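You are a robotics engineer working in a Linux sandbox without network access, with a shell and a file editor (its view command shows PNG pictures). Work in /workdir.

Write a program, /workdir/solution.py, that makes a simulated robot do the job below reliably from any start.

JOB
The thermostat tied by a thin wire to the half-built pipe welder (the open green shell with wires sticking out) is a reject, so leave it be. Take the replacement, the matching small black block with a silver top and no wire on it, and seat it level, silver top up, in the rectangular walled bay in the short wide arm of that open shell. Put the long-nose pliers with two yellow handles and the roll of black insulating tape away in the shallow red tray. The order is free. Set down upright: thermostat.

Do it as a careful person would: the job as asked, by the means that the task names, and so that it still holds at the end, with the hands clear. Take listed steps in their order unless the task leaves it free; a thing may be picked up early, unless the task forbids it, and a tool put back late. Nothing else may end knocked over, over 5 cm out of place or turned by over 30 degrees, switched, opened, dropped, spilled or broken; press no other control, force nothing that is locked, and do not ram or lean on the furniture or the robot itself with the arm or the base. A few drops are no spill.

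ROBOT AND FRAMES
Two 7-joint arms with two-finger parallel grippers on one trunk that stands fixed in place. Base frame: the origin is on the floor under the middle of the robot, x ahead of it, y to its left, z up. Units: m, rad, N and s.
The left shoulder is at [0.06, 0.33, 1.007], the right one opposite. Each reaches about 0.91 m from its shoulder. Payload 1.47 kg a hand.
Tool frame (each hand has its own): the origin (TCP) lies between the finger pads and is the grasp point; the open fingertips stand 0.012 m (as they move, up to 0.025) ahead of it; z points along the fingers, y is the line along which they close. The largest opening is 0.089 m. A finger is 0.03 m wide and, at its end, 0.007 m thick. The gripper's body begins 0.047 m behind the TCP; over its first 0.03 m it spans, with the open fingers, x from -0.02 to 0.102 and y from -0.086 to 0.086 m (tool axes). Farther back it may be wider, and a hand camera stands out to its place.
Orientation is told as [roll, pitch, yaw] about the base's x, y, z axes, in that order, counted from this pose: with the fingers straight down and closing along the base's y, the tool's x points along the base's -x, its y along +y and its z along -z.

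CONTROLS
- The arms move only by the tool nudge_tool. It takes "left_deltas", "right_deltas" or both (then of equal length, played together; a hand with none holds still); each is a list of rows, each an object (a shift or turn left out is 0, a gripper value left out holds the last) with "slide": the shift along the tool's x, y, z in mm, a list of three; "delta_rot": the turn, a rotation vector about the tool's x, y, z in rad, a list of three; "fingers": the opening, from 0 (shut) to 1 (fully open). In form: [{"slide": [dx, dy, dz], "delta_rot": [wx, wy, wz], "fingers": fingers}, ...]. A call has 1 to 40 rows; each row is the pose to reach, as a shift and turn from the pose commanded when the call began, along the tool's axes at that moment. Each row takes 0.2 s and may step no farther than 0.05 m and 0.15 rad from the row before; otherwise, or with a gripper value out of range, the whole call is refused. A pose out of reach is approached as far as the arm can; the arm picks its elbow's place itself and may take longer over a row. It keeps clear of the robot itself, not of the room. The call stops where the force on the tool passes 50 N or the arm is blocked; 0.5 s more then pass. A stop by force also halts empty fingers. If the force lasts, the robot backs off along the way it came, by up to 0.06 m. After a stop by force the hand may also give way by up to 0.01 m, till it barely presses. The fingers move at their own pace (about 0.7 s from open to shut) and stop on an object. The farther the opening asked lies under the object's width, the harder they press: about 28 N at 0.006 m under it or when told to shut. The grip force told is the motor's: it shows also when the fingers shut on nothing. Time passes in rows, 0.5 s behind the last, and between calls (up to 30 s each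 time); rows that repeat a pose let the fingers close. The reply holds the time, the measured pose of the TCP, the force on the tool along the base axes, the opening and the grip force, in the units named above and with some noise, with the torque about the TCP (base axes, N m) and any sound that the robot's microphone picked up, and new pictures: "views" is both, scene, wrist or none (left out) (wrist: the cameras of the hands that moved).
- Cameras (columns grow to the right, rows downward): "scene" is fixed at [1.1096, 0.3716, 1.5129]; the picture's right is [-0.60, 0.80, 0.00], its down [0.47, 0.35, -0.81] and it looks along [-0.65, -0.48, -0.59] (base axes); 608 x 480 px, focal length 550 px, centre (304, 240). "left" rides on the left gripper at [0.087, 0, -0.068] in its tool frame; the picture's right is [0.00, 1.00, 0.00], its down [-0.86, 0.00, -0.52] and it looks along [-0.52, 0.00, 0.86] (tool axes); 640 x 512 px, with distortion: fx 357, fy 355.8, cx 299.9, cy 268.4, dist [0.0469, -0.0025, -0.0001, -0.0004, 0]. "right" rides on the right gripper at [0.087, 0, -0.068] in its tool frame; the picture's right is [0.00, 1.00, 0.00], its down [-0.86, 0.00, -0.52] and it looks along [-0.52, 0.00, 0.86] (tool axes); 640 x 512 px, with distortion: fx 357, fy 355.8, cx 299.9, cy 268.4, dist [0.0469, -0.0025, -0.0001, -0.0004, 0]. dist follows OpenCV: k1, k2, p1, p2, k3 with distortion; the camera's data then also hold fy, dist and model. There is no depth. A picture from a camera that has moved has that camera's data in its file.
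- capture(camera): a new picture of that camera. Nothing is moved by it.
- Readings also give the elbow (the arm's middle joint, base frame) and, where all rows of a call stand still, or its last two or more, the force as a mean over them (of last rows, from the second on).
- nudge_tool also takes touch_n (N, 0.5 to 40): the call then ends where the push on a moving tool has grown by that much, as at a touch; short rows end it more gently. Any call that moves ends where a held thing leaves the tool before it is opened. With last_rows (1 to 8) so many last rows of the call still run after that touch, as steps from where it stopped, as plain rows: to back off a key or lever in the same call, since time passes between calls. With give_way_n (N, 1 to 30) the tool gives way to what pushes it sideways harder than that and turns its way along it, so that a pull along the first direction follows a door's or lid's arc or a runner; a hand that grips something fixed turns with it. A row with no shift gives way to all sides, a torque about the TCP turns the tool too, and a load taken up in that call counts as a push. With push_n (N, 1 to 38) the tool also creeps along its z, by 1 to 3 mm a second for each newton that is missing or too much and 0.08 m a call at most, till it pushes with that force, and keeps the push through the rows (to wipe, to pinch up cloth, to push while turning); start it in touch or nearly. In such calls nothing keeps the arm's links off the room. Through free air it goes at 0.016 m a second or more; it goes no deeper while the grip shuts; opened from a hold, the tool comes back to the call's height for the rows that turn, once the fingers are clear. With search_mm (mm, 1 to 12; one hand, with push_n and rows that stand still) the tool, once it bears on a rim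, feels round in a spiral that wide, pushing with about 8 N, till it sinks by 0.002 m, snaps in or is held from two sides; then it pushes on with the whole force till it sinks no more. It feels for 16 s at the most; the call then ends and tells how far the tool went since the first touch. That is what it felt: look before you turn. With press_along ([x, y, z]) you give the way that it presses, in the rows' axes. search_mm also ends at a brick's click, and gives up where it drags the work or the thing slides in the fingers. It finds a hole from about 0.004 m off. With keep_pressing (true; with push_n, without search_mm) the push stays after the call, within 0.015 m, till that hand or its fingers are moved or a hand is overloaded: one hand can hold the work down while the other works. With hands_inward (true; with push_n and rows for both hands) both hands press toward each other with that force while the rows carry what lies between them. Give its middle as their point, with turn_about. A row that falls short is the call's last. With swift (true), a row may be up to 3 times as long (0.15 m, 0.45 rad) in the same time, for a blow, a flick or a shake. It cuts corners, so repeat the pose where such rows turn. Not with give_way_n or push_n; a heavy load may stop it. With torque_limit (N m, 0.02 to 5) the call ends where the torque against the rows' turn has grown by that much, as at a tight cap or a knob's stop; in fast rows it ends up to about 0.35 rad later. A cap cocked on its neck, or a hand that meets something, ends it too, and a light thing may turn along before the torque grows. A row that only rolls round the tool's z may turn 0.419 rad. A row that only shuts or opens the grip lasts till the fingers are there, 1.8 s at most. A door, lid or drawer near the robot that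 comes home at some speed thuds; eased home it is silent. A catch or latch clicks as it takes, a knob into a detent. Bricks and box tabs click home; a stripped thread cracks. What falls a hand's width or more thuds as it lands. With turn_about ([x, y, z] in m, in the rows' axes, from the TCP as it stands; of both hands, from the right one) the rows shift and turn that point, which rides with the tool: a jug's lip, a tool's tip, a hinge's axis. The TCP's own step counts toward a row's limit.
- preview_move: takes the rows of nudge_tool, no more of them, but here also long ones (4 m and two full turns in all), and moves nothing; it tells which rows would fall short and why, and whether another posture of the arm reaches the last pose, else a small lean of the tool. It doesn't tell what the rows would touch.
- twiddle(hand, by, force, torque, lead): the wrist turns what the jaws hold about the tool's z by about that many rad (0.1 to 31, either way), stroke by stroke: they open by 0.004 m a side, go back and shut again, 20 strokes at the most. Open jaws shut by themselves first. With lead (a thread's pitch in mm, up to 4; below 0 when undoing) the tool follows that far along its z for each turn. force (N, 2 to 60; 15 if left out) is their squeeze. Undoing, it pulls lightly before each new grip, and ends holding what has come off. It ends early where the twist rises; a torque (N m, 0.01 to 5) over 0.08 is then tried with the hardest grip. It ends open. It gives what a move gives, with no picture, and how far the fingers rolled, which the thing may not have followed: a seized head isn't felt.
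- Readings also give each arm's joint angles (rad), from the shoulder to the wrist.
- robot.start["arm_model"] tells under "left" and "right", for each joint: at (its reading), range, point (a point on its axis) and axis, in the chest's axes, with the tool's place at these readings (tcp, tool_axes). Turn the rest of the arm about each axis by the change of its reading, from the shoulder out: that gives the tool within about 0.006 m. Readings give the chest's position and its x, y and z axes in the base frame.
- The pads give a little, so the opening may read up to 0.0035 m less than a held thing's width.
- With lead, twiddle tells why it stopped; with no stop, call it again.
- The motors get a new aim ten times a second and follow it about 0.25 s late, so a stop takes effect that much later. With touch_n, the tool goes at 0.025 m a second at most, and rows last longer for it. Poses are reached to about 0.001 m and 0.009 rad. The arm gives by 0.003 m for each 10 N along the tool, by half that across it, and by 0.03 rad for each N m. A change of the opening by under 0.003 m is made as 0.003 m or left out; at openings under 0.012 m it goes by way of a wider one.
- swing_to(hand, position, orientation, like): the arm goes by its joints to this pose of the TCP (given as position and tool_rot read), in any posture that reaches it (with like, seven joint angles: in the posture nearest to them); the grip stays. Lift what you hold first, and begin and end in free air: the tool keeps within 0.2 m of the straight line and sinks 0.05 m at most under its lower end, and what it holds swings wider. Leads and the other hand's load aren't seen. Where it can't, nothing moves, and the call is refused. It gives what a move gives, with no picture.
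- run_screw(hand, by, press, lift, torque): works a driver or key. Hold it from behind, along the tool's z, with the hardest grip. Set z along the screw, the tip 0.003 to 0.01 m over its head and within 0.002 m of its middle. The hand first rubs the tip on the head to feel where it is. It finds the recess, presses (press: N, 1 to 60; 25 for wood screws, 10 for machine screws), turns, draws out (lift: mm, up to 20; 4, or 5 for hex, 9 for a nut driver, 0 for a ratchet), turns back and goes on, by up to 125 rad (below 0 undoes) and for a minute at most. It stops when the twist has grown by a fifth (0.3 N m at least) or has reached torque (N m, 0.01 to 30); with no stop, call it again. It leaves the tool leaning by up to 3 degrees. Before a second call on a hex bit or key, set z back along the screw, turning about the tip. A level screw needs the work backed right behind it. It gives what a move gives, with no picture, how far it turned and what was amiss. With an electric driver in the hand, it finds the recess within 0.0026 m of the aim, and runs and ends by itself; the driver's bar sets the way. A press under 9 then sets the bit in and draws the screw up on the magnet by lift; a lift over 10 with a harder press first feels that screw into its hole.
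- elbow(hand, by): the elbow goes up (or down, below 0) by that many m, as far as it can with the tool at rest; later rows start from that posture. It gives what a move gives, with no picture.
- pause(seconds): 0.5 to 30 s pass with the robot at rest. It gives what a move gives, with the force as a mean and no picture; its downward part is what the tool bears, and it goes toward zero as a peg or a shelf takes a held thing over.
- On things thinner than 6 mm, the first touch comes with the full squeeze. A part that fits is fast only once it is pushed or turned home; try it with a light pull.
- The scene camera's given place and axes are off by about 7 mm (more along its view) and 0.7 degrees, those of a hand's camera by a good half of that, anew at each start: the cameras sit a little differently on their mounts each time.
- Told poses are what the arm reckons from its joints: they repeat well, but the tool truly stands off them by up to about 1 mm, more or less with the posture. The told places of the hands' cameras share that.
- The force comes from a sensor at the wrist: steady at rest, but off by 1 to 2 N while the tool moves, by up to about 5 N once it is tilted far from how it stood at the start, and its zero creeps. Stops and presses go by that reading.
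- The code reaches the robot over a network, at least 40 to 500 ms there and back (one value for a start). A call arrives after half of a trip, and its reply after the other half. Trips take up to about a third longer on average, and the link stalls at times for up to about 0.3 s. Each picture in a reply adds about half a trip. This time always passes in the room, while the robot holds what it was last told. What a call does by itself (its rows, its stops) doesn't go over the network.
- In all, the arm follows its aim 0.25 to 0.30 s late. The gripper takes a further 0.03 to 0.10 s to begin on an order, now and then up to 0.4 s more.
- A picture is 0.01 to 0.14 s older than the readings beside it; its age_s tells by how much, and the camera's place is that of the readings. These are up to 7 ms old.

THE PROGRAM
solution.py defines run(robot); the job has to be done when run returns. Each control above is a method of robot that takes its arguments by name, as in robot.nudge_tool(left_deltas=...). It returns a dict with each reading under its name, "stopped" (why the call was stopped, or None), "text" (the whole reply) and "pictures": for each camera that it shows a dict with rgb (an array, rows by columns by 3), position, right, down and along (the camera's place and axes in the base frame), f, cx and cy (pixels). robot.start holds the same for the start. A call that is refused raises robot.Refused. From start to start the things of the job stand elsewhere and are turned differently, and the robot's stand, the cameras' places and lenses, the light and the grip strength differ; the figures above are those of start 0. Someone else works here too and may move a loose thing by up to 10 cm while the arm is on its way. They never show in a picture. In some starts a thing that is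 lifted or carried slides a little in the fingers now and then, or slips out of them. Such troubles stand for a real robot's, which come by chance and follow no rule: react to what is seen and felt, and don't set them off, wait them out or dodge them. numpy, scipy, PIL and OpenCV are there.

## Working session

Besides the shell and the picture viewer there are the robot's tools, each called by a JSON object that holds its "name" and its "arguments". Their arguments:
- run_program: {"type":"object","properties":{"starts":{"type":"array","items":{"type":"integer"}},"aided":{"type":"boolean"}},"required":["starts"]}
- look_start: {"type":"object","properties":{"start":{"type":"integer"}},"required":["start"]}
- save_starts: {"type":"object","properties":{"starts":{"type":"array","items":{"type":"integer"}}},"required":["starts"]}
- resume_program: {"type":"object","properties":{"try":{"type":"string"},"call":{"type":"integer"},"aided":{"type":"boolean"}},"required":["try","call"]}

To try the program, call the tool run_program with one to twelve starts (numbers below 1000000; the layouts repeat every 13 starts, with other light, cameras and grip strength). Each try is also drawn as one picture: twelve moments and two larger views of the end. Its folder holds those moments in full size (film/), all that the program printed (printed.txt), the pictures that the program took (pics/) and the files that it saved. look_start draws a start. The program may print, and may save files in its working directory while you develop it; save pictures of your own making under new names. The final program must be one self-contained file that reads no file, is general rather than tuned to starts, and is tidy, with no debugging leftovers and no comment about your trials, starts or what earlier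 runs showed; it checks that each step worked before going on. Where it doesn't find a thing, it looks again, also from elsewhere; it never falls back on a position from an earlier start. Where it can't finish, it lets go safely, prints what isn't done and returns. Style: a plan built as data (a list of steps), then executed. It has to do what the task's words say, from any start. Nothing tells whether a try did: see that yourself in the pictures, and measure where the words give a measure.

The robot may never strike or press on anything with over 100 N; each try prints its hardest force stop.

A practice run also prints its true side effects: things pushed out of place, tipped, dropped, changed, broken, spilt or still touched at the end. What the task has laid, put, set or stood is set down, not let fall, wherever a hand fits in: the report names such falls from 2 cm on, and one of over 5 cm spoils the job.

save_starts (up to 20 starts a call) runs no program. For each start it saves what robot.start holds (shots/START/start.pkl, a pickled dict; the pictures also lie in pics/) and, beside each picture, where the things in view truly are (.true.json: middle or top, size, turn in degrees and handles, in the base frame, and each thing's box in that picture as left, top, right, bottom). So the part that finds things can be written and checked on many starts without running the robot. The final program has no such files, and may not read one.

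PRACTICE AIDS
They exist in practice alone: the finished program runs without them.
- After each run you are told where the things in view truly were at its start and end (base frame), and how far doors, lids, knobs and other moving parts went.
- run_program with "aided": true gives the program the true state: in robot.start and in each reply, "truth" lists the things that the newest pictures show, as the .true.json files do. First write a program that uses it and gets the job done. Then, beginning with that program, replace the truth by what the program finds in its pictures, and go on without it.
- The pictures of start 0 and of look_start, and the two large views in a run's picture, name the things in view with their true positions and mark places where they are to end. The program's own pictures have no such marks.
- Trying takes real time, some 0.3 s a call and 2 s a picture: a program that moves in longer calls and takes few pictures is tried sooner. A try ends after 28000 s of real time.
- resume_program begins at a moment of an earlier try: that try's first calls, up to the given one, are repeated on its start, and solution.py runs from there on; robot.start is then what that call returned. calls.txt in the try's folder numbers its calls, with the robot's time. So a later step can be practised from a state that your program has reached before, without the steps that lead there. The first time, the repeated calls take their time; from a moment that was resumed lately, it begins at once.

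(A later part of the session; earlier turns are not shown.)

```bash
cd /workdir; cat src/60_planning.py
```

```text
# ---------------------------------------------------------------- grasps, and the room they need

HOVER = 0.05                                # a grasp or place must be in reach this much higher, too
SMALLEST_GAP, EASY_GAP = 0.001, 0.006
RELEASE = 0.004                             # how much wider than a thing the fingers open to leave it


def gripper_points(opening):
    """Points on the fingers, just inside them, on their links and on the gripper's body, in the tool frame."""
    tip, half = fingertip(opening) / MM, opening / 2 / MM
    points = [(x, half + y, tip) for x in (-16, 0, 16) for y in (-3.5, 0, 3.5, 7)]
    points += [(x, half + y, tip - z) for x, y in ((-16, 0), (-16, 7), (-9, 14), (0, 10.5), (9, 14), (16, 7), (16, 0))
               for z in (9, 22, 36)]
    points += [(x, half + y, tip - z) for x in (-14, 14) for y, z in ((28, 55), (44, 73))]
    points += [(-20, 0, -47), (-20, 45, -47), (102, 20, -47), (-45, 20, -110)]
    return np.vstack([points, np.multiply(points, (1, -1, 1))]) * MM


def tightness(gaps):
    return np.where(gaps < SMALLEST_GAP, np.inf, 8 * ramp(gaps, EASY_GAP, 0) ** 2)


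def grown(mask, cells):
    return cv2.dilate(mask.astype(np.float32), np.ones((2 * cells + 1,) * 2, np.uint8))


def shrunk(mask, cells):
    return 1 - grown(1 - mask, cells)


@dataclass(eq=False)
class Grasp:
    tool: np.ndarray        # the tool's pose in the thing's frame
    pads: np.ndarray        # the point of the thing between the pads
    width: float            # of the thing there
    squeezed: float         # the opening while it is held
    opening: float          # the opening to come down with
    cost: float
    grounded: bool          # whether the fingertips have to feel for the bench first
    laid: np.ndarray        # how the thing is let go, relative to the way it will come to lie
    slack: float = 0.004    # how far the opening may differ from `squeezed`


def grasp(x, facing, lean, low, middle, width, squeezed, play, cost):
    """A grasp (mm) with the fingers' lowest corner at `low` and the pads centred on (x, 0, middle)."""
    sine, cosine, rise = abs(np.sin(lean)), np.cos(lean), middle - low
    rear = -16 * cosine - rise * sine / cosine
    front = min(-16 * cosine + rise * cosine / max(sine, 1e-6), 16 * cosine - (rise - 32 * sine) * sine / cosine)
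    tips = ((x, 0, low + 16 * sine) - np.sign(lean) * (rear + front) / 2 * bearing(facing)) * MM
    rotation = tool_rotation(facing, lean)
    return Grasp(pose(tips - fingertip(squeezed * MM) * rotation[:, 2], rotation), np.array([x, 0, middle]) * MM,
                 width * MM, squeezed * MM, (width + 2 * play) * MM, cost + 14 * lean ** 2 + 4 / play, low == 0, np.eye(4))


GRASPS = {
    THERMOSTAT: [grasp(0, 0, 0, low, 26, 6, 6, 5, cost) for low, cost in ((20.7, 0), (23, 4))],     # by the stem
    TAPE: [grasp(0, 0, lean, low, (low + 19) / 2, 62, 62, play, cost)
           for lean in np.arange(0, 1.0, 0.11) for low, cost in ((3, 0), (8.5, 0.5)) for play in (3.5, 8)],
    PLIERS: [grasp(x, facing, lean, 0, 4.5, 47, 32, play, cost)
             for x, cost in ((-55, 0), (-62, 0), (-47, 0.5), (-72, 1), (-82, 3)) for facing in (0, np.pi)
             for lean in (-0.12, 0, 0.12, 0.24, 0.36, 0.48) for play in (3, 7)
             if (x + 62) * lean * np.cos(facing) >= 0]}     # a raised edge of the pads would ride up the handles' bulge
PINCHES = {     # point (mm), the axes that the pads must lie along, least and greatest width, depths, cost
    THERMOSTAT: [((0, 0, z), axes, width, width, (4, 10), cost)
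                 for z in (13, 17) for axes, width, cost in (((1, 0, 1), 22.8, 0), ((0, 1, 1), 31, 1))]
    + [((0, 0, 26), (0, 0, 1), 6, 6, (5.3,), 2)],
    TAPE: [((0, 0, z), (0, 0, 1), 62, 62, (2, 7), 0) for z in (9.5, 15)],
    PLIERS: [((x, 0, 4.5), (1, 0, 0), 8, 19, (4.5, 9), 0) for x in (-3, 3)]
    + [((x, side * y, 4.5), (1, 0, 0), 10, 13, (4.5, 9), 1.5) for x, y in ((-52, 16), (-70, 18)) for side in (1, -1)]}
LEANS = np.arange(-0.45, 0.91, 0.15)        # the hand's camera comes down first when it leans backward
SLANTED = 0.5                               # a thing tilted by more than this is first laid on the bench
BODIES = {kind: flat(spaced(edge, 48)) for kind, edge in (
    (THERMOSTAT, rectangle(16.5, 11.3)), (TAPE, arc(31)),
    (PLIERS, PLIERS_SIDE[:-2] + [(62, 7), (62, -7)] + mirrored(PLIERS_SIDE[:-2])[::-1] + PLIERS_SIDE[:1]))}


def resting(where, known):
    """The pose in which a thing would rest there: on the floor of the tray or the bay, or on the bench."""
    for goal in (goal for goal in (Tray, Bay) if goal.kind in known):
        inside = inverse(known[goal.kind]) @ where
        if np.all(np.abs(inside[:2, 3]) < goal.INSIDE):
            return known[goal.kind] @ flat_pose(*inside[:2, 3], goal.FLOOR, heading(inside))
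    return on_bench(where)


def square_facings(where, axes):
    """The facings at which level jaws close squarely to the marked axes of a thing."""
    facings = heading(where) + np.radians(np.arange(0, 360, 2))
    skews = np.linalg.norm(np.c_[-np.sin(facings), np.cos(facings)] @ where[:2, :3] * axes, axis=1)
    if skews.max() < 0.3:
        return facings[::15]
    return facings[(skews <= np.minimum(np.roll(skews, 1), np.roll(skews, -1))) & (skews < 0.6)]


def levelled(kind, option):
    """Set how a pinch lets its thing go: as nearly level as the hand can turn it, the lowest point on the bench."""
    upward = np.cross((1, 0, 0), option.tool[:3, 1]) if kind is PLIERS else UP
    x, _, z = upward @ option.tool[:3, :3]
    needed = wrapped(np.arctan2(x, -z), np.pi if kind is PLIERS else 2 * np.pi)
    lean = np.clip(needed, LEANS[0], LEANS[-1])
    laid = pose(rotation=tool_rotation(0, lean) @ option.tool[:3, :3].T)
    laid = flat_pose(0, 0, 0, -heading(laid)) @ laid
    thing, tips = (moved(laid, points)[:, 2].min() for points in
                   (skin_points(kind), moved(option.tool, gripper_points(option.squeezed))))
    option.laid = shifted(laid, -min(thing, tips) * UP)
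    option.cost += 4 * lean ** 2 + 25 * abs(needed - lean) ** 1.5 + 500 * max(thing - tips, 0)
    return option


def pinches(kind, known):
    """Grasps from above on a thing however it lies; they are good only for laying it on the bench."""
    where, options = known[kind], []
    for point, axes, least, width, depths, cost in PINCHES[kind]:
        centre = moved(where, np.multiply(point, MM))
        if point[1] * where[2, 1] < -5 or point[2] > 20 and tilt(where) > SLANTED:     # under or against the rest
            continue
        floor = resting(pose(centre), known)[2, 3]
        middle = max(centre[2] - floor, 0.004) / MM
        for facing, lean, low, play in product(square_facings(where, axes), LEANS,
                                               {max(middle - depth, 0) for depth in depths}, (2.5, 6)):
            option = grasp(0, facing, lean, low, middle, width, (least + width) / 2, play,
                           cost - 10 * lean ** 2 + 6 / (middle - low))
            option.tool = inverse(where) @ flat_pose(*centre[:2], floor, 0) @ option.tool
            option.slack += (width - least) / 2 * MM
            options.append(levelled(kind, option))
    return options


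def alike(kind, where):
    """All poses in which the thing lies just as it does at `where`."""
    yaws = np.arange(0, 2 * np.pi - 1e-6, kind.period or np.pi / 12)
    return where[..., None, :, :] @ np.array([flat_pose(0, 0, 0, yaw) for yaw in yaws])


class Surroundings:
    """What a thing on its way has to keep clear of: the other known things, and what pictures show."""

    def __init__(self, known, kind, goal, views, misses):
        self.grid, self.solids, self.misses = Grid((known[kind] + known[goal])[:3, 3] / 2, 0.4, MM), [], misses
        own, shell, bare, clutter, welders = (self.grid.blank() for _ in range(5))
        for other, where in known.items():
            for polygon, height in other.solids:
                mask = self.grid.drawn(moved(where, flat(polygon, height / 2)))
                if other is kind:
                    own += mask
                else:
                    self.solids.append(self.layer(mask, moved(where, flat(polygon, height))[:, 2].max()))
                    shell += mask * (other is SHELL)
        for view in views:
            pixels = view.pixels(self.grid.points(BENCH + 0.004))
            clear = sample(view.clear, pixels) > 0.99
            empty = sample(np.maximum(view.colour("bench"), view.colour("red")), pixels) > 0.4
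            bare, clutter = np.where(clear, empty, bare), np.where(clear, ~empty, clutter)
            pixels = view.pixels(self.grid.points(BENCH + 0.03))
            welders = np.where(sample(view.clear, pixels) > 0.99, sample(view.colour("green"), pixels), welders)
        own = grown(own, 7) > 0
        self.solids.append(self.layer(grown(shrunk(welders * (grown(shell, 20) == 0), 8), 9), BENCH + 0.042))
        self.clutter = [self.layer(grown(shrunk(clutter * ~own, 1), 1), BENCH + 0.007)]
        self.not_bare = [self.layer(shrunk(1 - np.maximum(bare, own), 2), BENCH + 0.007)]

    @staticmethod
    def layer(mask, top):
        return cv2.distanceTransform((mask < 0.5).astype(np.uint8), cv2.DIST_L2, 5) * MM, top

    def gaps(self, layers, poses, points):
        """For each pose, how near its points come to those layers."""
        points = placed(poses, points)
        cells = np.round(self.grid.cells(points)).astype(int).clip(0, self.grid.count - 1)
        index = cells[..., 1] * self.grid.count + cells[..., 0]
        return np.min([np.hypot(distance.take(index), np.maximum(points[..., 2] - top, 0)).min(axis=-1)
                       for distance, top in layers], axis=0)

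    def cost(self, poses, points):
        return tightness(self.gaps(self.solids, poses, points)) + 2 * ramp(self.gaps(self.clutter, poses, points), 0.003, 0)

    def hand_cost(self, hand, tools, opening):
        """The cost of having the tool at each of these poses."""
        costs = hand.strain(pose(HOVER * UP) @ tools)
        fine = np.isfinite(costs)
        costs[fine] += self.cost(tools[fine], gripper_points(opening))
        return costs

    def pick_cost(self, hand, tools, option):
        """The same for taking hold, dearer where the fingers have missed before."""
        costs, fingers = option.cost + self.hand_cost(hand, tools, option.opening), [(0, 0.03, 0.02), (0, -0.03, 0.02)]
        for miss in self.misses:
            costs += 3 * ramp(np.linalg.norm(placed(tools, fingers) - moved(miss, fingers), axis=-1).max(axis=-1), 0.012, 0)
        return costs

    def lifts(self, way, points):
        """How far the ends of a way have to be lifted for a thing's points to pass over all that lies along it."""
        lowest = placed(way[[0, -1]], points)[..., 2].min(axis=1)
        for height in BENCH + np.arange(0.02, 0.07, 0.002):
            ends = max(height, *lowest) - lowest
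            if self.gaps(self.solids, pose(np.outer(np.linspace(*ends, len(way)), UP)) @ way, points).min() > 0.007:
                break
        return ends


@dataclass(eq=False)
class Transfer:
    kind: Kind
    hand: Hand
    grasp: Grasp
    start: np.ndarray       # the thing's pose before
    place: np.ndarray       # and after
    goal: object
    room: Surroundings
    cost: float
    held: np.ndarray = None     # the thing's pose in the tool frame, once it is in the fingers


def best_transfer(hand, room, kind, starts, grasps, goal, known):
    """The cheapest way for a hand to take a thing, which lies at any of `starts`, to the goal; or None."""
    picks, best = [(room.pick_cost(hand, starts @ option.tool, option), option) for option in grasps], None
    picks = sorted((pick for pick in picks if np.isfinite(pick[0].min())), key=lambda pick: pick[0].min())
    places, place_costs = goal.places(hand, room, kind, known) if picks else ([], [])
    for costs, option in picks if len(places) else []:
        hopeful = costs.min() + place_costs < (best.cost if best else np.inf)
        if hopeful.any():
            ends = alike(kind, places[hopeful]) @ option.laid
            totals = costs.min() + place_costs[hopeful, None] + goal.hand_cost(hand, room, ends, option)
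            if totals.min() < (best.cost if best else np.inf):
                place = ends.reshape(-1, 4, 4)[totals.argmin()]
                best = Transfer(kind, hand, option, starts[costs.argmin()], place, goal, room, totals.min())
    return best


# ---------------------------------------------------------------- where things go

class Goal:
    kind = None             # the thing that receives
    early = 0.008           # a touch no farther up than this counts as having arrived
    feel = 0.012            # how far below the place the hand goes on feeling for it

    def hand_cost(self, hand, room, places, option):
        return room.hand_cost(hand, places @ option.tool, option.width + RELEASE)

    def fitting_grasps(self, hand, room, kind, known):
        """The grasps with which a thing can be put here, each with the cost of doing so."""
        places, costs = self.places(hand, room, kind, known)
        rated = [(option, np.min(costs[:, None] + self.hand_cost(hand, room, alike(kind, places), option), initial=np.inf))
                 for option in GRASPS[kind]]
        return sorted(((option, option.cost + cost) for option, cost in rated if np.isfinite(cost)), key=lambda pair: pair[1])

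    def gauge(self, place, known):
        """Where the thing can touch down on its way in, to show how low it hangs; or None."""

    def way_in(self, place, known):
        """The thing's poses on its way down to the place."""
        return [place @ pose(0.035 * UP), place @ pose(0.01 * UP)]


class Bay(Goal):
    """The thermostat's place in the shell."""
    kind, early, feel = SHELL, 0.0015, 0.004
    FLOOR, INSIDE = 0.002, np.array([0.013, 0.0185])
    SEAT = flat_pose(0, 0, FLOOR, np.pi / 2)

    def places(self, hand, room, kind, known):
        return (known[SHELL] @ self.SEAT)[None], np.zeros(1)

    def gauge(self, place, known):
        """On the bay's wall."""
        return shifted(place, known[SHELL][:3, :3] @ (-18, 0, 6.9) * MM)

    def way_in(self, place, known):
        """Come down beside the wire that crosses the bay, and push it out just above the bay's walls."""
        return [shifted(place, known[SHELL][:3, :3] @ (x, 0, z) * MM)
                for x, z in ((-18, 36), (-18, 9), (5, 9), (0.5, 9), (0.5, 3))]

    def holds(self, kind, known):
        inside = inverse(known[SHELL] @ self.SEAT) @ known[kind]
        return bool(np.all(np.abs(inside[:3, 3]) < (0.005, 0.0035, 0.004))
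                    and tilt(inside) < 0.13 and abs(wrapped(heading(inside), np.pi)) < 0.2)


class Tray(Goal):
    """Places in the tray: the pliers lie corner to corner, the tape beside their jaws."""
    kind, early, feel = TRAY, 0.012, 0.001
    FLOOR, INSIDE = 0.002, np.array([0.063, 0.083])

    def free_places(self, room, kind, known):
        if kind is PLIERS:
            yaws = [quarter + side * angle for quarter in (np.pi / 2, -np.pi / 2) for side in (1, -1)
                    for angle in np.radians(np.arange(25, 38, 2))]
            middle, spans, step = pose((0.024, 0, 0)), (0.018, 0.006, 0), 0.0015
        else:
            yaws, middle, spans, step = [0.0], np.eye(4), (0.028, 0.048, 0), 0.002
        places = poses_around(known[TRAY] @ pose(self.FLOOR * UP), spans, step, np.outer(yaws, UP)) @ middle
        inside = np.abs(placed(inverse(known[TRAY]) @ places, BODIES[kind])[..., :2]) < self.INSIDE
        places = places[inside.all(axis=(1, 2))]
        costs = room.cost(places, BODIES[kind])
        return places[np.isfinite(costs)], costs[np.isfinite(costs)]

    def crowding(self, hand, room, tapes, known):
        """The cost of laying the pliers down afterwards, with the tape at each of these poses."""
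        places, costs = self.free_places(room, PLIERS, known)
        options = [option for option in GRASPS[PLIERS][::2] if np.isfinite(hand.strain(known[PLIERS] @ option.tool))]
        best = np.full(len(tapes), 40.0)
        if options and len(places):
            totals = costs + np.array([option.cost + self.hand_cost(hand, room, places, option) for option in options])
            for place, cost, choice in zip(places, totals.min(axis=0), totals.argmin(axis=0)):
                if np.isfinite(cost):
                    fingers = moved(options[choice].tool, gripper_points(options[choice].width + RELEASE))
                    taken = moved(place, np.vstack([BODIES[PLIERS], fingers[fingers[:, 2] < 0.022]]))
                    gaps = np.linalg.norm(tapes[:, None, :2, 3] - taken[:, :2], axis=-1).min(axis=1) - 0.032
                    best = np.minimum(best, cost + tightness(gaps))
        return best

    def places(self, hand, room, kind, known):
        places, costs = self.free_places(room, kind, known)
        if kind is TAPE and PLIERS in known and not self.holds(PLIERS, known):
            costs = costs + self.crowding(hand, room, places, known)
        order = np.argsort(costs)[:300]
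        return places[order], costs[order]

    def holds(self, kind, known):
        points = moved(inverse(known[TRAY]) @ known[kind], flat(kind.solids[0][0]))
        return bool(np.all(np.abs(points[:, :2]) < self.INSIDE + 0.003) and points[:, 2].mean() < 0.022)


class Bench(Goal):
    """A free spot nearby at which the hand `taker` gets one of the rated `grasps` on the thing.

    The bench surely extends between the points in `ground`, where things were seen to lie.
    """

    def __init__(self, taker, grasps, ground):
        self.taker, self.grasps, self.ground = taker, grasps[:12], cv2.convexHull(np.float32(ground)[:, :2] / MM)

    def places(self, hand, room, kind, known):
        here, yaws = on_bench(known[kind]), np.arange(-4, 4) * kind.period / 8 if kind.period else np.zeros(1)
        spots = poses_around(here, (0.18, 0.18, 0), 0.009)
        spots = spots[[cv2.pointPolygonTest(self.ground, spot[:2, 3] / MM, True) > -10 for spot in spots]]
        places = spots[:, None] @ np.array([flat_pose(0, 0, 0, yaw) for yaw in yaws])
        costs = (tightness(room.gaps(room.not_bare, places, BODIES[kind]) / 3) + 0.5 * np.abs(yaws)
                 + 20 * np.linalg.norm(places[..., :3, 3] - here[:3, 3], axis=-1))
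        places, costs = places[np.isfinite(costs)], costs[np.isfinite(costs)]
        costs += tightness(room.gaps(room.solids, places, BODIES[kind]) / 6)
        reach = np.min([cost + self.taker.strain(pose(HOVER * UP) @ alike(kind, places) @ option.tool)
                        for option, cost in self.grasps], axis=(0, 2))
        order = np.argsort(costs + reach)[:300]
        taking = np.min([cost + room.hand_cost(self.taker, alike(kind, places[order]) @ option.tool, option.opening)
                         for option, cost in self.grasps], axis=(0, 2))
        return places[order], costs[order] + taking
```

```bash
cd /workdir; cat src/70_job.py
```

```text
# ---------------------------------------------------------------- knowing where things are

KINDS = (SHELL, TRAY, PLIERS, TAPE, THERMOSTAT)
CLOSE_LOOKS = {THERMOSTAT: (0, 0.18), SHELL: (0, 0.20), TAPE: (0, 0.22),        # aim along the thing, distance
               PLIERS: (-0.04, 0.24), TRAY: (0, 0.27)}
WIDE_LOOKS = [("right", (0.73, -0.28), 0.52, 0.55), ("left", (0.68, 0.10), 0.45, 0.5),  # hand, aim, distance, lean
              ("right", (0.62, -0.10), 0.32, 0.3), ("right", (0.62, -0.42), 0.32, 0.3),
              ("right", (0.85, -0.45), 0.34, 0.6), ("right", (0.85, -0.12), 0.34, 0.6),
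              ("left", (0.62, 0.25), 0.32, 0.3), ("left", (0.82, 0.15), 0.34, 0.55)]
FAINT, SURE = 0.2, 0.68                     # qualities of a sighting
LIKE = 0.42                                 # how well the colours of a tumbled thing match at least
BASELINE = 0.06                             # between two pictures that show a thing in depth
WIRE_REACH = (0.06, 0.17)                   # how near to the bay and how far from it the reject can lie
WIRE = 0.18                                 # how brightly its wire shows at least


class Eyes:
    """Keeps track of the things on the bench."""

    def __init__(self, robot):
        self.hands = {side: Hand(robot, side) for side in ("left", "right")}
        self.known, self.handled, self.ground, self.wide_views, self.close_views = {}, set(), [], [], []

    def hand(self, side):
        """A hand to work with; the other one gets out of the way."""
        for other in self.hands.values():
            if other.side != side:
                other.park()
        return self.hands[side]

    def nearest(self, where, side):
        """The side to look from: the given one unless the other is much nearer."""
        return min(self.hands, key=lambda near: apart(pose(self.hands[near].shoulder), where) - 0.22 * (near == side))

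    def note(self, kind, where):
        self.known[kind] = where
        self.ground.append(where[:3, 3])

    def spot(self, view, kind, centre, radius, least):
        count = 8 if kind is THERMOSTAT and radius > 0.1 else 3
        found = sightings(view, kind, centre, radius, count,
                          lambda where: resting(where, {} if kind in (TRAY, SHELL) else self.known))
        return [sighting for sighting in found if sighting.quality > least]

    def may_be_reject(self, kind, where):
        return kind is THERMOSTAT and (
            SHELL not in self.known or WIRE_REACH[0] < apart(where, self.known[SHELL]) < WIRE_REACH[1])

    def wide_look(self, side, aim, distance, lean):
        return self.hand(side).look(np.array([*aim, BENCH]), distance, lean)

    def survey(self):
        for look in WIDE_LOOKS[:2]:
            self.wide_views.append(self.wide_look(*look))
            for kind in (kind for kind in KINDS if kind not in self.known):
                for sighting in self.spot(self.wide_views[-1], kind, look[1], 0.36, SURE):
                    if kind not in self.known and not self.may_be_reject(kind, sighting.pose):
                        self.note(kind, sighting.pose)

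    def candidates(self, view, kind, centre, radius):
        found = self.spot(view, kind, centre, radius, FAINT)
        found.sort(key=lambda sighting: 0.2 * self.may_be_reject(kind, sighting.pose) - sighting.quality)
        return [sighting.pose for sighting in found[:3]]

    def inspect(self, kind, hint, side):
        """The thing's pose if a close look shows it at the hint; where it may lie aslant, two looks."""
        hand, (along, distance) = self.hand(self.nearest(hint, side)), CLOSE_LOOKS[kind]
        view = hand.look(moved(on_bench(hint), (along, 0, 0.015)), distance)
        self.close_views = self.close_views[-2:] + [view]
        best = next(iter(self.spot(view, kind, hint[:2, 3], 0.03, FAINT)), None)
        if best is None or self.may_be_reject(kind, best.pose) and wire_strength(view, best.pose) > WIRE:
            return None
        if best.quality > SURE and kind not in self.handled:
            return best.pose
        across = (best.pose if kind is PLIERS else hand.tool)[:3, 1]
        where, support = fit_aslant([view, hand.look_aside(BASELINE * across)], kind, best.pose)
        lie = inverse(resting(where, self.known)) @ where
        if best.quality > SURE and abs(lie[2, 3]) < 0.003 and tilt(lie) < 0.08:
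            return best.pose
        return where if support > SURE else None

    def chances(self, kind, near, radius):
        """A grid, and how likely a thing that fell near a point is to lie at each cell."""
        grid = Grid(near, radius, 0.002)
        spots = grid.points(BENCH)
        chance = ramp(np.linalg.norm(spots[..., :2] - near[:2], axis=-1), 1.35 * radius, 0)
        chance *= spots[..., 0] > min(point[0] for point in self.ground) - 0.05        # nearer by, the bench ends
        if SHELL in self.known:
            chance *= 1 - grid.drawn(moved(self.known[SHELL], flat(HEATER)))
        return grid, chance.astype(np.float32)

    def inspect_tumbled(self, kind, near, side):
        """The thing's pose if looks from three sides show it near a point, in whatever attitude."""
        hand, target = self.hand(self.nearest(pose(near), side)), np.r_[near[:2], BENCH + 0.015]
        distance = CLOSE_LOOKS[kind][1] + 0.02
        views = [hand.look(target, distance, lean=0.7), hand.look(target, distance)]
        views.append(hand.look_aside(BASELINE * hand.tool[:3, 1]))
        self.close_views = views
        where, match = fit_tumbled(views, kind, *self.chances(kind, near, 0.15))
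        wired = self.may_be_reject(kind, where) and tilt(where) < SLANTED and wire_strength(views[1], where) > WIRE
        return where if match > LIKE and not wired else None

    def search(self, kind, side):
        """What each further look finds: where the thing was last, around there, then anywhere on the bench."""
        def inspected(hints):
            for hint in hints:
                if all(apart(hint, other) > 0.015 for other in tried):
                    tried.append(hint)
                    yield self.inspect(kind, hint, side)

        tried = []
        if kind in self.known:
            last = self.known[kind]
            yield from inspected([last])
            yield from inspected(self.candidates(self.close_views[-1], kind, last[:2, 3], 0.13)[:1])
            view = self.wide_look(self.nearest(last, side), last[:2, 3], 0.34, 0.3)
            yield from inspected(self.candidates(view, kind, last[:2, 3], 0.2))
            if kind in self.handled:
                middle = moved(last, skin_points(kind)).mean(axis=0)
                yield self.inspect_tumbled(kind, middle, side)
                rolled = fit_tumbled([view], kind, *self.chances(kind, middle, 0.3))[0]
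                yield self.inspect_tumbled(kind, moved(rolled, skin_points(kind)).mean(axis=0), side)
        for look in sorted(WIDE_LOOKS, key=lambda look: look[0] != side):
            yield from inspected(self.candidates(self.wide_look(*look), kind, look[1], 0.25))

    def locate(self, kind, side):
        """Find a thing with a close look, and bring its neighbours in that picture up to date."""
        where = next((where for where in self.search(kind, side) if where is not None), None)
        if where is None:
            raise Trouble(f"the {kind.name} is nowhere to be seen")
        self.note(kind, where)
        for other, last in self.known.items():
            if other not in (kind, SHELL) and apart(last, where) < 0.17:
                for sighting in self.spot(self.close_views[-1], other, last[:2, 3], 0.012, 0.8)[:1]:
                    self.known[other] = sighting.pose


# ---------------------------------------------------------------- moving things

TOUCH = 4.0                                 # N
STEADY = (4, 0.08)                          # how far a thing just seen may seem to have moved: mm, rad
SLIDING = 0.005                             # a thing that slid this far in the lift is taken anew


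class Job(Eyes):

    def __init__(self, robot):
        super().__init__(robot)
        self.transfers, self.misses = 0, {kind: [] for kind in KINDS}

    def choose(self, kind, goal, hand):
        """The transfer that takes a thing to its goal or, where there is none, one that makes way for it."""
        where = self.known[kind]
        room = Surroundings(self.known, kind, goal.kind, self.wide_views + self.close_views, self.misses[kind])
        if tilt(where) < SLANTED and len(self.misses[kind]) % 3 < 2:
            plan = best_transfer(hand, room, kind, alike(kind, where), GRASPS[kind], goal, self.known)
            if plan:
                return plan
        grasps = goal.fitting_grasps(hand, room, kind, self.known)
        if not grasps and kind is PLIERS and TAPE in self.known and goal.holds(TAPE, self.known):
            return self.choose(TAPE, goal, hand)
        options, bench = pinches(kind, self.known), Bench(hand, grasps, self.ground)
        plans = [best_transfer(helper, room, kind, where[None], options, bench, self.known)
                 for helper in self.hands.values() if grasps]
        if not any(plans):
            raise Trouble(f"there is no way to move the {kind.name}")
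        return min(filter(None, plans), key=lambda plan: plan.cost)

    def pick(self, plan):
        hand, option, name = self.hand(plan.hand.side), plan.grasp, plan.kind.name
        tool = plan.start @ option.tool
        hand.travel(shifted(tool, 0.03 * UP - 0.025 * tool[:3, 2]), opening=option.opening, picture=True)
        if tilt(plan.start) < SLANTED:
            where, support = fit_thing(hand.view(), plan.kind, plan.start, STEADY, least=0.4)
            if support < 0.5 or apart(where, plan.start) > 0.004:
                raise Trouble(f"the {name} is no longer where it was")
            plan.start, tool = where, where @ option.tool
        way_down = unit(tool[2, 1] * tool[:3, 1] - UP)      # in the plane of the pads
        self.handled.add(plan.kind)
        hand.move(shifted(tool, -0.03 * way_down), pace=0.015)
        met = hand.move(tool, pace=0.005, touch=TOUCH)
        if option.grounded and not met:
            hand.move(shifted(tool, 0.009 * way_down), pace=0.0015, touch=TOUCH)
        if hand.tool[2, 3] > tool[2, 3] + 0.003:
            self.misses[plan.kind].append(tool)
            raise Trouble(f"the fingers met something beside the {name}")
        if option.grounded:
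            hand.move(hand.aim @ pose((0, 0, fingertip(option.opening) - fingertip(option.width))))
        hand.grip(0.0)
        if abs(hand.opening - option.squeezed) > option.slack:
            self.misses[plan.kind].append(tool)
            raise Trouble(f"the fingers did not close on the {name}")
        plan.held = inverse(option.tool)
        plan.held[::2, 3] = (inverse(hand.tool) @ plan.start)[::2, 3]
        self.misses[plan.kind].clear()

    @staticmethod
    def check_grip(plan):
        """See how the thing sits in the fingers now. Gives the picture with the thing left out."""
        view = plan.hand.view(fingers=True)
        where, support = fit_held(view, plan.kind, view.tool @ plan.held, plan.grasp.pads)
        if support < 0.4 or not plan.hand.holding:
            plan.held = inverse(view.tool) @ shifted(view.tool @ plan.held, -0.008 * UP)
            raise Trouble(f"the {plan.kind.name} has slipped in the fingers")
        plan.held = inverse(view.tool) @ where
        view.hide_fingers(plan.hand.opening)
        for polygon, height in plan.kind.solids:
            view.hide(moved(where, np.vstack([flat(polygon), flat(polygon, height)])))
        return view

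    def check_place(self, plan, view):
        """See that the receiving thing is still there and that the fingers fit in as they grip now."""
        kind, hand, room = plan.goal.kind, plan.hand, plan.room
        tool = plan.place @ inverse(plan.held)
        if room.gaps(room.solids, tool, gripper_points(hand.opening)) == 0 or np.isinf(hand.strain(tool)):
            raise Trouble(f"the {plan.kind.name} has slid too far in the fingers")
        where, support = fit_thing(view, kind, self.known[kind], STEADY, least=0.1)
        if support < 0.5 or apart(where, self.known[kind]) > 0.005:
            raise Trouble(f"the {kind.name} is no longer where it was")
        return where @ inverse(self.known[kind]) @ plan.place

    def lift(self, plan, target):
        """Lift the thing just over what lies between it and `target`. Gives its pose at that height over there."""
        hand, grip = plan.hand, inverse(plan.held)
        way = hand.between(hand.aim, target @ grip, np.linspace(0, 1, 60), hand.roll) @ plan.held
        here, there = plan.room.lifts(way, np.vstack([BODIES[plan.kind], skin_points(plan.kind)[::3]]))
        hand.move(shifted(hand.aim, here * UP), pace=0.008, picture=True)
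        return shifted(target, there * UP)

    @staticmethod
    def set_down(plan, place, way):
        """Lower the thing along `way` and on to its place, until something touches."""
        hand, grip = plan.hand, inverse(plan.held)
        if not hand.move(*[where @ grip for where in way], pace=0.004, touch=TOUCH + 2):
            hand.move(shifted(place, -plan.goal.feel * UP) @ grip, pace=0.0015, touch=TOUCH)

    @staticmethod
    def arrived(plan, place):
        """Whether the thing is down, or the fingertips are."""
        tool = inverse(place) @ plan.hand.tool
        tips = moved(tool, gripper_points(plan.hand.opening))[:, 2].min()
        return min((tool @ plan.held)[2, 3], tips) < plan.goal.early

    def feel_grip(self, plan, gauge):
        """Touch the thing down at `gauge` and learn from that how low it hangs. Gives whether it got there."""
        self.set_down(plan, gauge, [shifted(gauge, 0.004 * UP)])
        where = plan.hand.tool @ plan.held
        error = where[2, 3] - gauge[2, 3]
        if error < plan.goal.feel:
            plan.held = inverse(plan.hand.tool) @ shifted(where, -error * UP)
        return error < plan.goal.feel

    def to_bench(self, plan, place):
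        plan.hand.move(self.lift(plan, place) @ inverse(plan.held), pace=0.012)
        self.set_down(plan, place, [shifted(place, 0.008 * UP)])

    def to_goal(self, plan):
        for aside in (0, 0.0015, -0.0015):
            over, before = self.lift(plan, plan.goal.way_in(plan.place, self.known)[0]), plan.held
            self.check_grip(plan)
            if not aside and -difference(before, plan.held)[2] > SLIDING:
                raise Trouble(f"the {plan.kind.name} is sliding out of the fingers")
            plan.hand.move(over @ inverse(plan.held), pace=0.02, picture=True)
            place = self.check_place(plan, self.check_grip(plan)) @ pose((0, aside, 0))
            gauge = plan.goal.gauge(place, self.known)
            if gauge is None or self.feel_grip(plan, gauge):
                self.set_down(plan, place, plan.goal.way_in(place, self.known)[1:])
            if gauge is None and not self.arrived(plan, place):
                self.check_grip(plan)
            if self.arrived(plan, place):
                return
        raise Trouble(f"the {plan.kind.name} does not go down into its place")

    def put_back(self, plan):
        """Take the thing back to where it lay or, if the arm is kept from that, straight down."""
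        try:
            self.to_bench(plan, plan.start)
        except Trouble:
            if plan.hand.holding:
                plan.hand.move(shifted(plan.hand.aim, -0.07 * UP), pace=0.003, touch=TOUCH)

    def let_go(self, plan):
        hand = plan.hand
        if plan.held is not None:
            self.known[plan.kind] = hand.tool @ plan.held
        if hand.holding:
            hand.grip(max(hand.opening, plan.grasp.width, 0.01) + RELEASE)

    def transfer(self, plan):
        """Carry out a transfer; after trouble on the way the thing goes back to where it lay."""
        self.transfers += 1
        try:
            self.pick(plan)
            if plan.goal.kind:
                self.to_goal(plan)
            else:
                self.to_bench(plan, plan.place)
        except Trouble:
            if plan.held is not None and plan.hand.holding:
                self.put_back(plan)
            raise
        finally:
            self.let_go(plan)

    def attempt(self, step, tries):
        """Look, and act on what is seen, until the step is seen to be done. Gives whether it is."""
        for left in range(tries, -1, -1):
            try:
                self.locate(step.goal.kind, step.side)
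                self.locate(step.thing, step.side)
                if step.goal.holds(step.thing, self.known):
                    return True
                plan = self.choose(step.thing, step.goal, self.hands[step.side]) if left else None
            except Trouble as trouble:
                print(f"{step.text}: {trouble}")
                return False
            try:
                if plan:
                    self.transfer(plan)
            except Trouble as trouble:
                print(f"{step.text}: {trouble}; looking again")
        return False


# ---------------------------------------------------------------- the plan

@dataclass
class Step:
    text: str
    thing: Kind
    goal: Goal
    side: str


PLAN = [
    Step("seat the spare thermostat in the shell's bay", THERMOSTAT, Bay(), "left"),
    Step("put the insulating tape in the red tray", TAPE, Tray(), "right"),
    Step("put the long-nose pliers in the red tray", PLIERS, Tray(), "right"),
]
TRIES = (6, 4, 3, 0)                        # for each step, in each round through the plan; the last round only looks


def run(robot):
    """Go through the plan until a whole round finds nothing more to move, then clear the hands."""
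    job, undone = Job(robot), PLAN
    try:
        job.survey()
        for tries in TRIES:
            transfers = job.transfers
            undone = [step for step in PLAN if not job.attempt(step, tries)]
            if job.transfers == transfers and not undone:
                break
        for hand in job.hands.values():
            hand.park()
    except Trouble as trouble:
        print("stopped:", trouble)
    for step in PLAN:
        print("NOT DONE:" if step in undone else "done:", step.text)
```

```bash
cd /workdir; cat tools/p2.py; echo ------; cat tools/exp9.py; echo ------; cat tools/tail.py; echo -----; cat tools/brief.py; echo ----; cat tools/lg.sh; echo ----; cat tools/sh.py; ls runs | tail -30; nproc; free -g
```

```text
from x import *
import time
class H(Hand):
    def __init__(s,side): s.side,s.sign=side,1 if side=='left' else -1; s.shoulder=np.array([0.06,0.33*s.sign,1.007])
K={k.name:k for k in KINDS}
def mk(d):
    v=View.__new__(View); v.__dict__.update(d); v.rgb=v.rgb.astype(np.float32); v.clear=v.clear.astype(np.float32); v.colours={}; return v
import re,os
from multiprocessing import Pool
cv2.setNumThreads(1)
def one(d):
    k=K[d['name']]; V=pics(d['run']); T={}
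    for n in sorted(V):
        if n<=d['n']+1: T.update(V[n].T)
    job=Job.__new__(Job); job.hands={s:H(s) for s in('left','right')}; job.misses={k:[] for k in KINDS}
    job.known={kk:true_pose(T,kk) for kk in KINDS if true_pose(T,kk) is not None}
    first={}
    for n in sorted(V,reverse=True): first.update(V[n].T)
    job.ground=[true_pose(first,kk)[:3,3] for kk in KINDS if true_pose(first,kk) is not None]
    job.wide_views=[V[n] for n in sorted(V)[:2]]; job.close_views=[mk(v) for v in d['views']][:2]
    f=f"../view/tum_{d['run']}_{d['n']}.npy"
    if not os.path.exists(f): np.save(f,fit_tumbled(job.close_views,k,*job.chances(k,d['hint'][:3,3],.15))[0])
    job.known[k]=np.load(f); job.ground.append(job.known[k][:3,3])
    step=[s for s in PLAN if s.thing is k][0]; t0=time.process_time()
    head=f"{k.name[:4]} {d['run'][9:]}:{d['n']} t{d['tilt']} "
    try: p=job.choose(k,step.goal,job.hands[step.side])
    except Trouble as e: return head+str(e)
    a=p.start@p.grasp.tool; b=p.place@p.grasp.tool; L=lambda t:np.degrees(np.arctan2(t[2,0],-t[2,2]))
    tip=moved(inverse(p.start)@a,(0,0,fingertip(p.grasp.squeezed)))*1e3
    return head+f"{p.hand.side[0]} {type(p.goal).__name__} c{p.cost:.1f} own{p.grasp.cost:.1f} tip{np.round(tip).astype(int)} w{p.grasp.width*1e3:.0f}/{p.grasp.opening*1e3:.0f} g{int(p.grasp.grounded)} lean {L(a):.0f}>{L(b):.0f} tilt>{np.degrees(tilt(p.place)):.0f} drop {1e3*(moved(p.place,skin_points(k))[:,2].min()-BENCH):.0f} gap {1e3*p.room.gaps(p.room.solids,a,gripper_points(p.grasp.opening)):.1f} d{apart(p.start,p.place)*1e3:.0f} {time.process_time()-t0:.0f}s"
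if __name__=='__main__':
    D=[d for d in pickle.load(open('../view/drops.pkl','rb')) if d['name'] in sys.argv[1:] and (d['tilt']>8 or (d['run'][9:],d['n']) in (('0',60),('8',130)))]
    print(*Pool(2).map(one,D),sep='\n')
------

# drop experiment: let each thing go in mid-carry until it lands in an odd pose; photograph it
import random as _rnd
_drops = Counter()
_to_goal = Job.to_goal
class Tumbled(Exception): pass
def _dropping(self, plan):
    hand = plan.hand
    over = self.carry(plan, plan.goal.way_in(plan.place, self.known)[0])
    shares = np.linspace(0.02, 1, 50)
    tools = hand.between(hand.aim, over @ inverse(plan.held), shares, hand.roll)
    flats = tools @ plan.held; flats[:, 2, 3] = BENCH + 0.003
    bad = plan.room.gaps(plan.room.solids, flats, BODIES[plan.kind]) < 0.001
    k = _rnd.choice(np.flatnonzero(bad)) if bad.any() else 25
    log('DROPPING', plan.kind.name, 'share over obstacles', bad.mean(), 'at', shares[k])
    path = hand.rows(hand.aim, tools[k], 0.02, hand.roll)
    rows = [{"slide": (d[:3] / MM).tolist(), "delta_rot": d[3:].tolist()} for d in (difference(hand.aim, t) for t in path)]
    rows.append(dict(rows[-1])); rows[-2]['fingers'] = (max(plan.grasp.width, 0.01) + 0.006) / FULL_OPENING
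    rows += [dict(rows[-1])] * 2
    hand.nudge(rows); hand.aim = hand.tool
    hint = hand.tool @ plan.held
    along, distance = CLOSE_LOOKS[plan.kind]
    hand.look(moved(on_bench(hint), (along, 0, 0.015)), distance); n = hand.robot.n
    across = (hint if plan.kind is PLIERS else hand.tool)[:3, 1]
    start = hand.aim
    hand.look_aside(BASELINE * across)
    hand.move(shifted(start, -0.06 * bearing(hand.azimuth(start[:3, 3]))), picture=True)
    t = _TRUTH[_NAMES[plan.kind]]
    log('DROP', plan.kind.name, n, np.round(hint, 4).tolist(), _t(plan.kind))
    _drops[plan.kind] += 1
    tl = t['tilt'] if plan.kind is THERMOSTAT else min(t['tilt'], 180 - t['tilt'])
    if tl > 22 or _drops[plan.kind] >= 3: raise Tumbled()
    raise Trouble('dropped')
Job.to_goal = _dropping
def _run(robot):
    _rnd.seed(int(robot.start['left_position'][0] * 1e4))
    job = Job(robot); job.survey()
    for step in PLAN:
        try: job.attempt(step, 4)
        except Tumbled: pass
    for hand in job.hands.values(): hand.park()
------


# ======== DEV TAIL
from collections import Counter
import pickle as _pk, time as _tm, traceback as _tb
_LOG = open('log.txt', 'w')
_TRUTH, _REC = {}, []
def log(*a):
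    _LOG.write(' '.join(str(x) for x in a) + '\n'); _LOG.flush()
_print = print
def print(*a):
    log('PRINT', *a); _print(*a)
np.set_printoptions(precision=1, suppress=True, linewidth=200)
def _v(M): return np.r_[M[:3, 3] * 1000, np.degrees([tilt(M), heading(M)])]
_NAMES = {THERMOSTAT: 'spare thermostat', SHELL: 'thermostat bay of the half-built welder', PLIERS: 'long-nose pliers', TAPE: 'insulating tape', TRAY: 'thermostat tray'}
def _t(kind):
    t = _TRUTH.get(_NAMES[kind])
    if not t: return ''
    extra = _TRUTH.get('long-nose pliers moving arm', {}).get('pivot') if kind is PLIERS else t.get('foot_top_z')
    return f"TRUE {t.get('centre', t.get('top'))} yaw {t.get('yaw')} tilt {t.get('tilt')} {extra}"
class _Robot:
    def __init__(s, r): s.r, s.start, s.Refused, s.n = r, r.start, r.Refused, 0
    def __getattr__(s, name):
        def call(**k):
            r = getattr(s.r, name)(**k); s.n += 1
            for t in r.get('truth', []): _TRUTH[t['name']] = t
            side = k.get('camera') or k.get('hand') or ('left' if 'left_deltas' in k else 'right')
            if side == 'scene': side = 'left'
            if name == 'capture':
                log(f'  #{s.n} capture', side, list(r)); return r
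            snd = [l for l in r['text'].split('\n') if 'sound' in l.lower() or 'heard' in l.lower()]
            log(f"  #{s.n} {r['time']} {name[:5]} {side[0]} n={len(k.get(side + '_deltas', []))} {r[side + '_position']} w {r[side + '_gripper_width']} {r[side + '_gripper_force']} F {r[side + '_wrist_force']} q {np.round(r[side + '_joint angles'], 1).tolist()} el {r[side + '_elbow'][2]}", 'touch' if 'touch_n' in k else '', 'PIC' if r['pictures'] else '', (r['stopped'] or '')[:110], *snd)
            _REC.append((s.n, {a: b for a, b in r.items() if a not in ('pictures',)}))
            return r
        return call
def _wrap(owner, name, after):
    f = getattr(owner, name) if not isinstance(owner, dict) else owner[name]
    def g(*a, **k):
        t0 = _tm.process_time()
        try: r = f(*a, **k)
        except Trouble as e:
            log('TROUBLE in', name, e); raise
        after(r, _tm.process_time() - t0, *a, **k); return r
    setattr(owner, name, g) if not isinstance(owner, dict) else owner.__setitem__(name, g)
_wrap(Eyes, 'spot', lambda r, dt, s, view, kind, centre, radius, *a, **k: log(f'    spot {kind.name} r={radius} {dt:.1f}s', *[f'{x.likeness:.2f}*{x.support:.2f} {_v(x.pose)}' for x in r[:3]]))
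_wrap(Eyes, 'locate', lambda r, dt, s, kind, *a, **k: log('LOCATED', kind.name, _v(s.known[kind]), _t(kind)))
def _plan(p, dt, s, *a):
    tool = p.start @ p.grasp.tool
    log(f'PLAN {p.kind.name} {p.hand.side} {type(p.goal).__name__} cost {p.cost:.1f} pads {p.grasp.pads * 1e3} open {p.grasp.opening * 1e3:.0f} lean {np.degrees(np.arctan2(tool[2, 0], -tool[2, 2])):.0f}>{np.degrees(np.arctan2((p.place @ p.grasp.tool)[2, 0], -(p.place @ p.grasp.tool)[2, 2])):.0f} tilt {np.degrees(tilt(p.start)):.0f}>{np.degrees(tilt(p.place)):.0f} start {_v(p.start)} place {_v(p.place)} gaps pick {1e3 * p.room.gaps(p.room.solids, tool, gripper_points(p.grasp.opening)):.1f} place {1e3 * p.room.gaps(p.room.solids, p.place @ p.grasp.tool, gripper_points(p.grasp.width + RELEASE)):.1f} body {1e3 * p.room.gaps(p.room.solids, p.place, BODIES[p.kind]):.1f} {dt:.1f}s')
_wrap(Job, 'choose', _plan)
def _fit(r, dt, view, kind, start, slack=None, **k):
    if slack: log(f'    refit {kind.name} support {r[1]:.2f} moved {difference(start, r[0]) * 1e3}', _t(kind))
_wrap(globals(), 'fit_thing', _fit)
_wrap(globals(), 'fit_held', lambda r, dt, view, kind, e, pads: log(f'    held {kind.name} support {r[1]:.2f} moved {difference(e @ pose(pads), r[0] @ pose(pads)) * 1e3} at {_v(r[0])} {dt:.1f}s', _t(kind)))
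_wrap(globals(), 'camera_mount', lambda r, dt, *a: log(f'    mount {r[1]:.2f} {difference(CAMERA_ON_TOOL, r[0]) * 1e3}'))
_wrap(globals(), 'wire_strength', lambda r, dt, *a: log(f'    wire {r:.2f}'))
_wrap(Job, 'set_down', lambda r, dt, p, place, way: log(f'SET DOWN {p.kind.name} off {difference(place, p.hand.tool @ p.held) * 1e3} tips {moved(inverse(place) @ p.hand.tool, gripper_points(p.hand.opening))[:, 2].min() * 1e3:.1f}'))
Job.set_down = staticmethod(Job.set_down)
_wrap(globals(), 'fit_aslant', lambda r, dt, views, kind, level: log(f'    aslant {kind.name} support {r[1]:.2f} at {_v(r[0])} {dt:.1f}s', _t(kind)))
_wrap(globals(), 'fit_tumbled', lambda r, dt, views, kind, *a: log(f'    TUMBLED {kind.name} match {r[1]:.2f} at {_v(r[0])} {dt:.1f}s', _t(kind)))
_run = run
def run(robot):
    try: _run(_Robot(robot))
    except Exception:
        log(_tb.format_exc()); raise
    finally: _pk.dump(_REC, open('rec.pkl', 'wb'))
-----
import sys,glob,re
for run in sys.argv[1:]:
  for d in sorted(glob.glob(f'/workdir/runs/{run}*'),key=lambda d:int(d.split('start')[1])):
    L=open(d+'/log.txt').read().split('\n'); print('=====',d.split('/')[-1], [l for l in L if l.startswith('  #')][-1].split()[:2])
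    for l in L:
        if l.startswith('PRINT done'): continue
        if l.startswith(('PRINT','Trace','SET')) or 'Error' in l: print(l[:170])
        elif l.startswith('PLAN'): print(re.sub(r'start \[.*?\] place \[.*?\] ','',l))
        elif 'left the tool' in l or 'limit' in l or 'blocked' in l: print(re.sub(r' q \[.*?\]','',l)[:200])
----
#!/bin/sh
# lg.sh run from to
awk -v a=$2 -v b=$3 '/^  #/{n=substr($1,2)+0} n>=a&&n<=b' runs/$1/log.txt | sed -e 's/ q \[[^]]*\] el [0-9.]*//' -e 's/nudge //' -e 's/stopped in row \([0-9]*\) ([a-z]* hand): /STOP \1 /' -e 's/the force on the tool changed.*/touch/' | cut -c1-${4:-170}
----
from x import *
# sh.py run scale cols n...   (n or n:x0,y0,w,h)
run,sc,cols=sys.argv[1],float(sys.argv[2]),int(sys.argv[3]); V=pics(run); ims=[]
for a in sys.argv[4:]:
    n,*box=a.split(":"); n=str(min(V,key=lambda k:abs(k-int(n)))); im=V[int(n)].rgb[:,:,::-1].astype(np.uint8); k=sc
    if box:
        x,y,w=map(int,box[0].split(',')); im=im[y:y+int(w*.8),x:x+w]; k=sc*640/w
    im=cv2.resize(im,(int(640*sc),int(512*sc)),interpolation=cv2.INTER_CUBIC if k>1 else cv2.INTER_AREA); cv2.putText(im,n,(4,16),0,0.6,(0,255,255),2); ims.append(im)
while len(ims)%cols: ims.append(0*ims[0])
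cv2.imwrite('/workdir/view/a.png',np.vstack([np.hstack(ims[i:i+cols]) for i in range(0,len(ims),cols)]))
016_start3
016_start38
017_start3
017_start38
018_start38
018_start42
018_start51
018_start64
018_start77
018_start90
019_start3
019_start38
019_start77
020_start3
020_start38
020_start77
021_start24
021_start27
021_start28
021_start30
021_start38
021_start90
022_start0
022_start1
022_start10
022_start3
022_start4
022_start5
022_start8
022_start9
2
               total        used        free      shared  buff/cache   available
Mem:               3           0           3           0           0           3
Swap:              0           0           0
```

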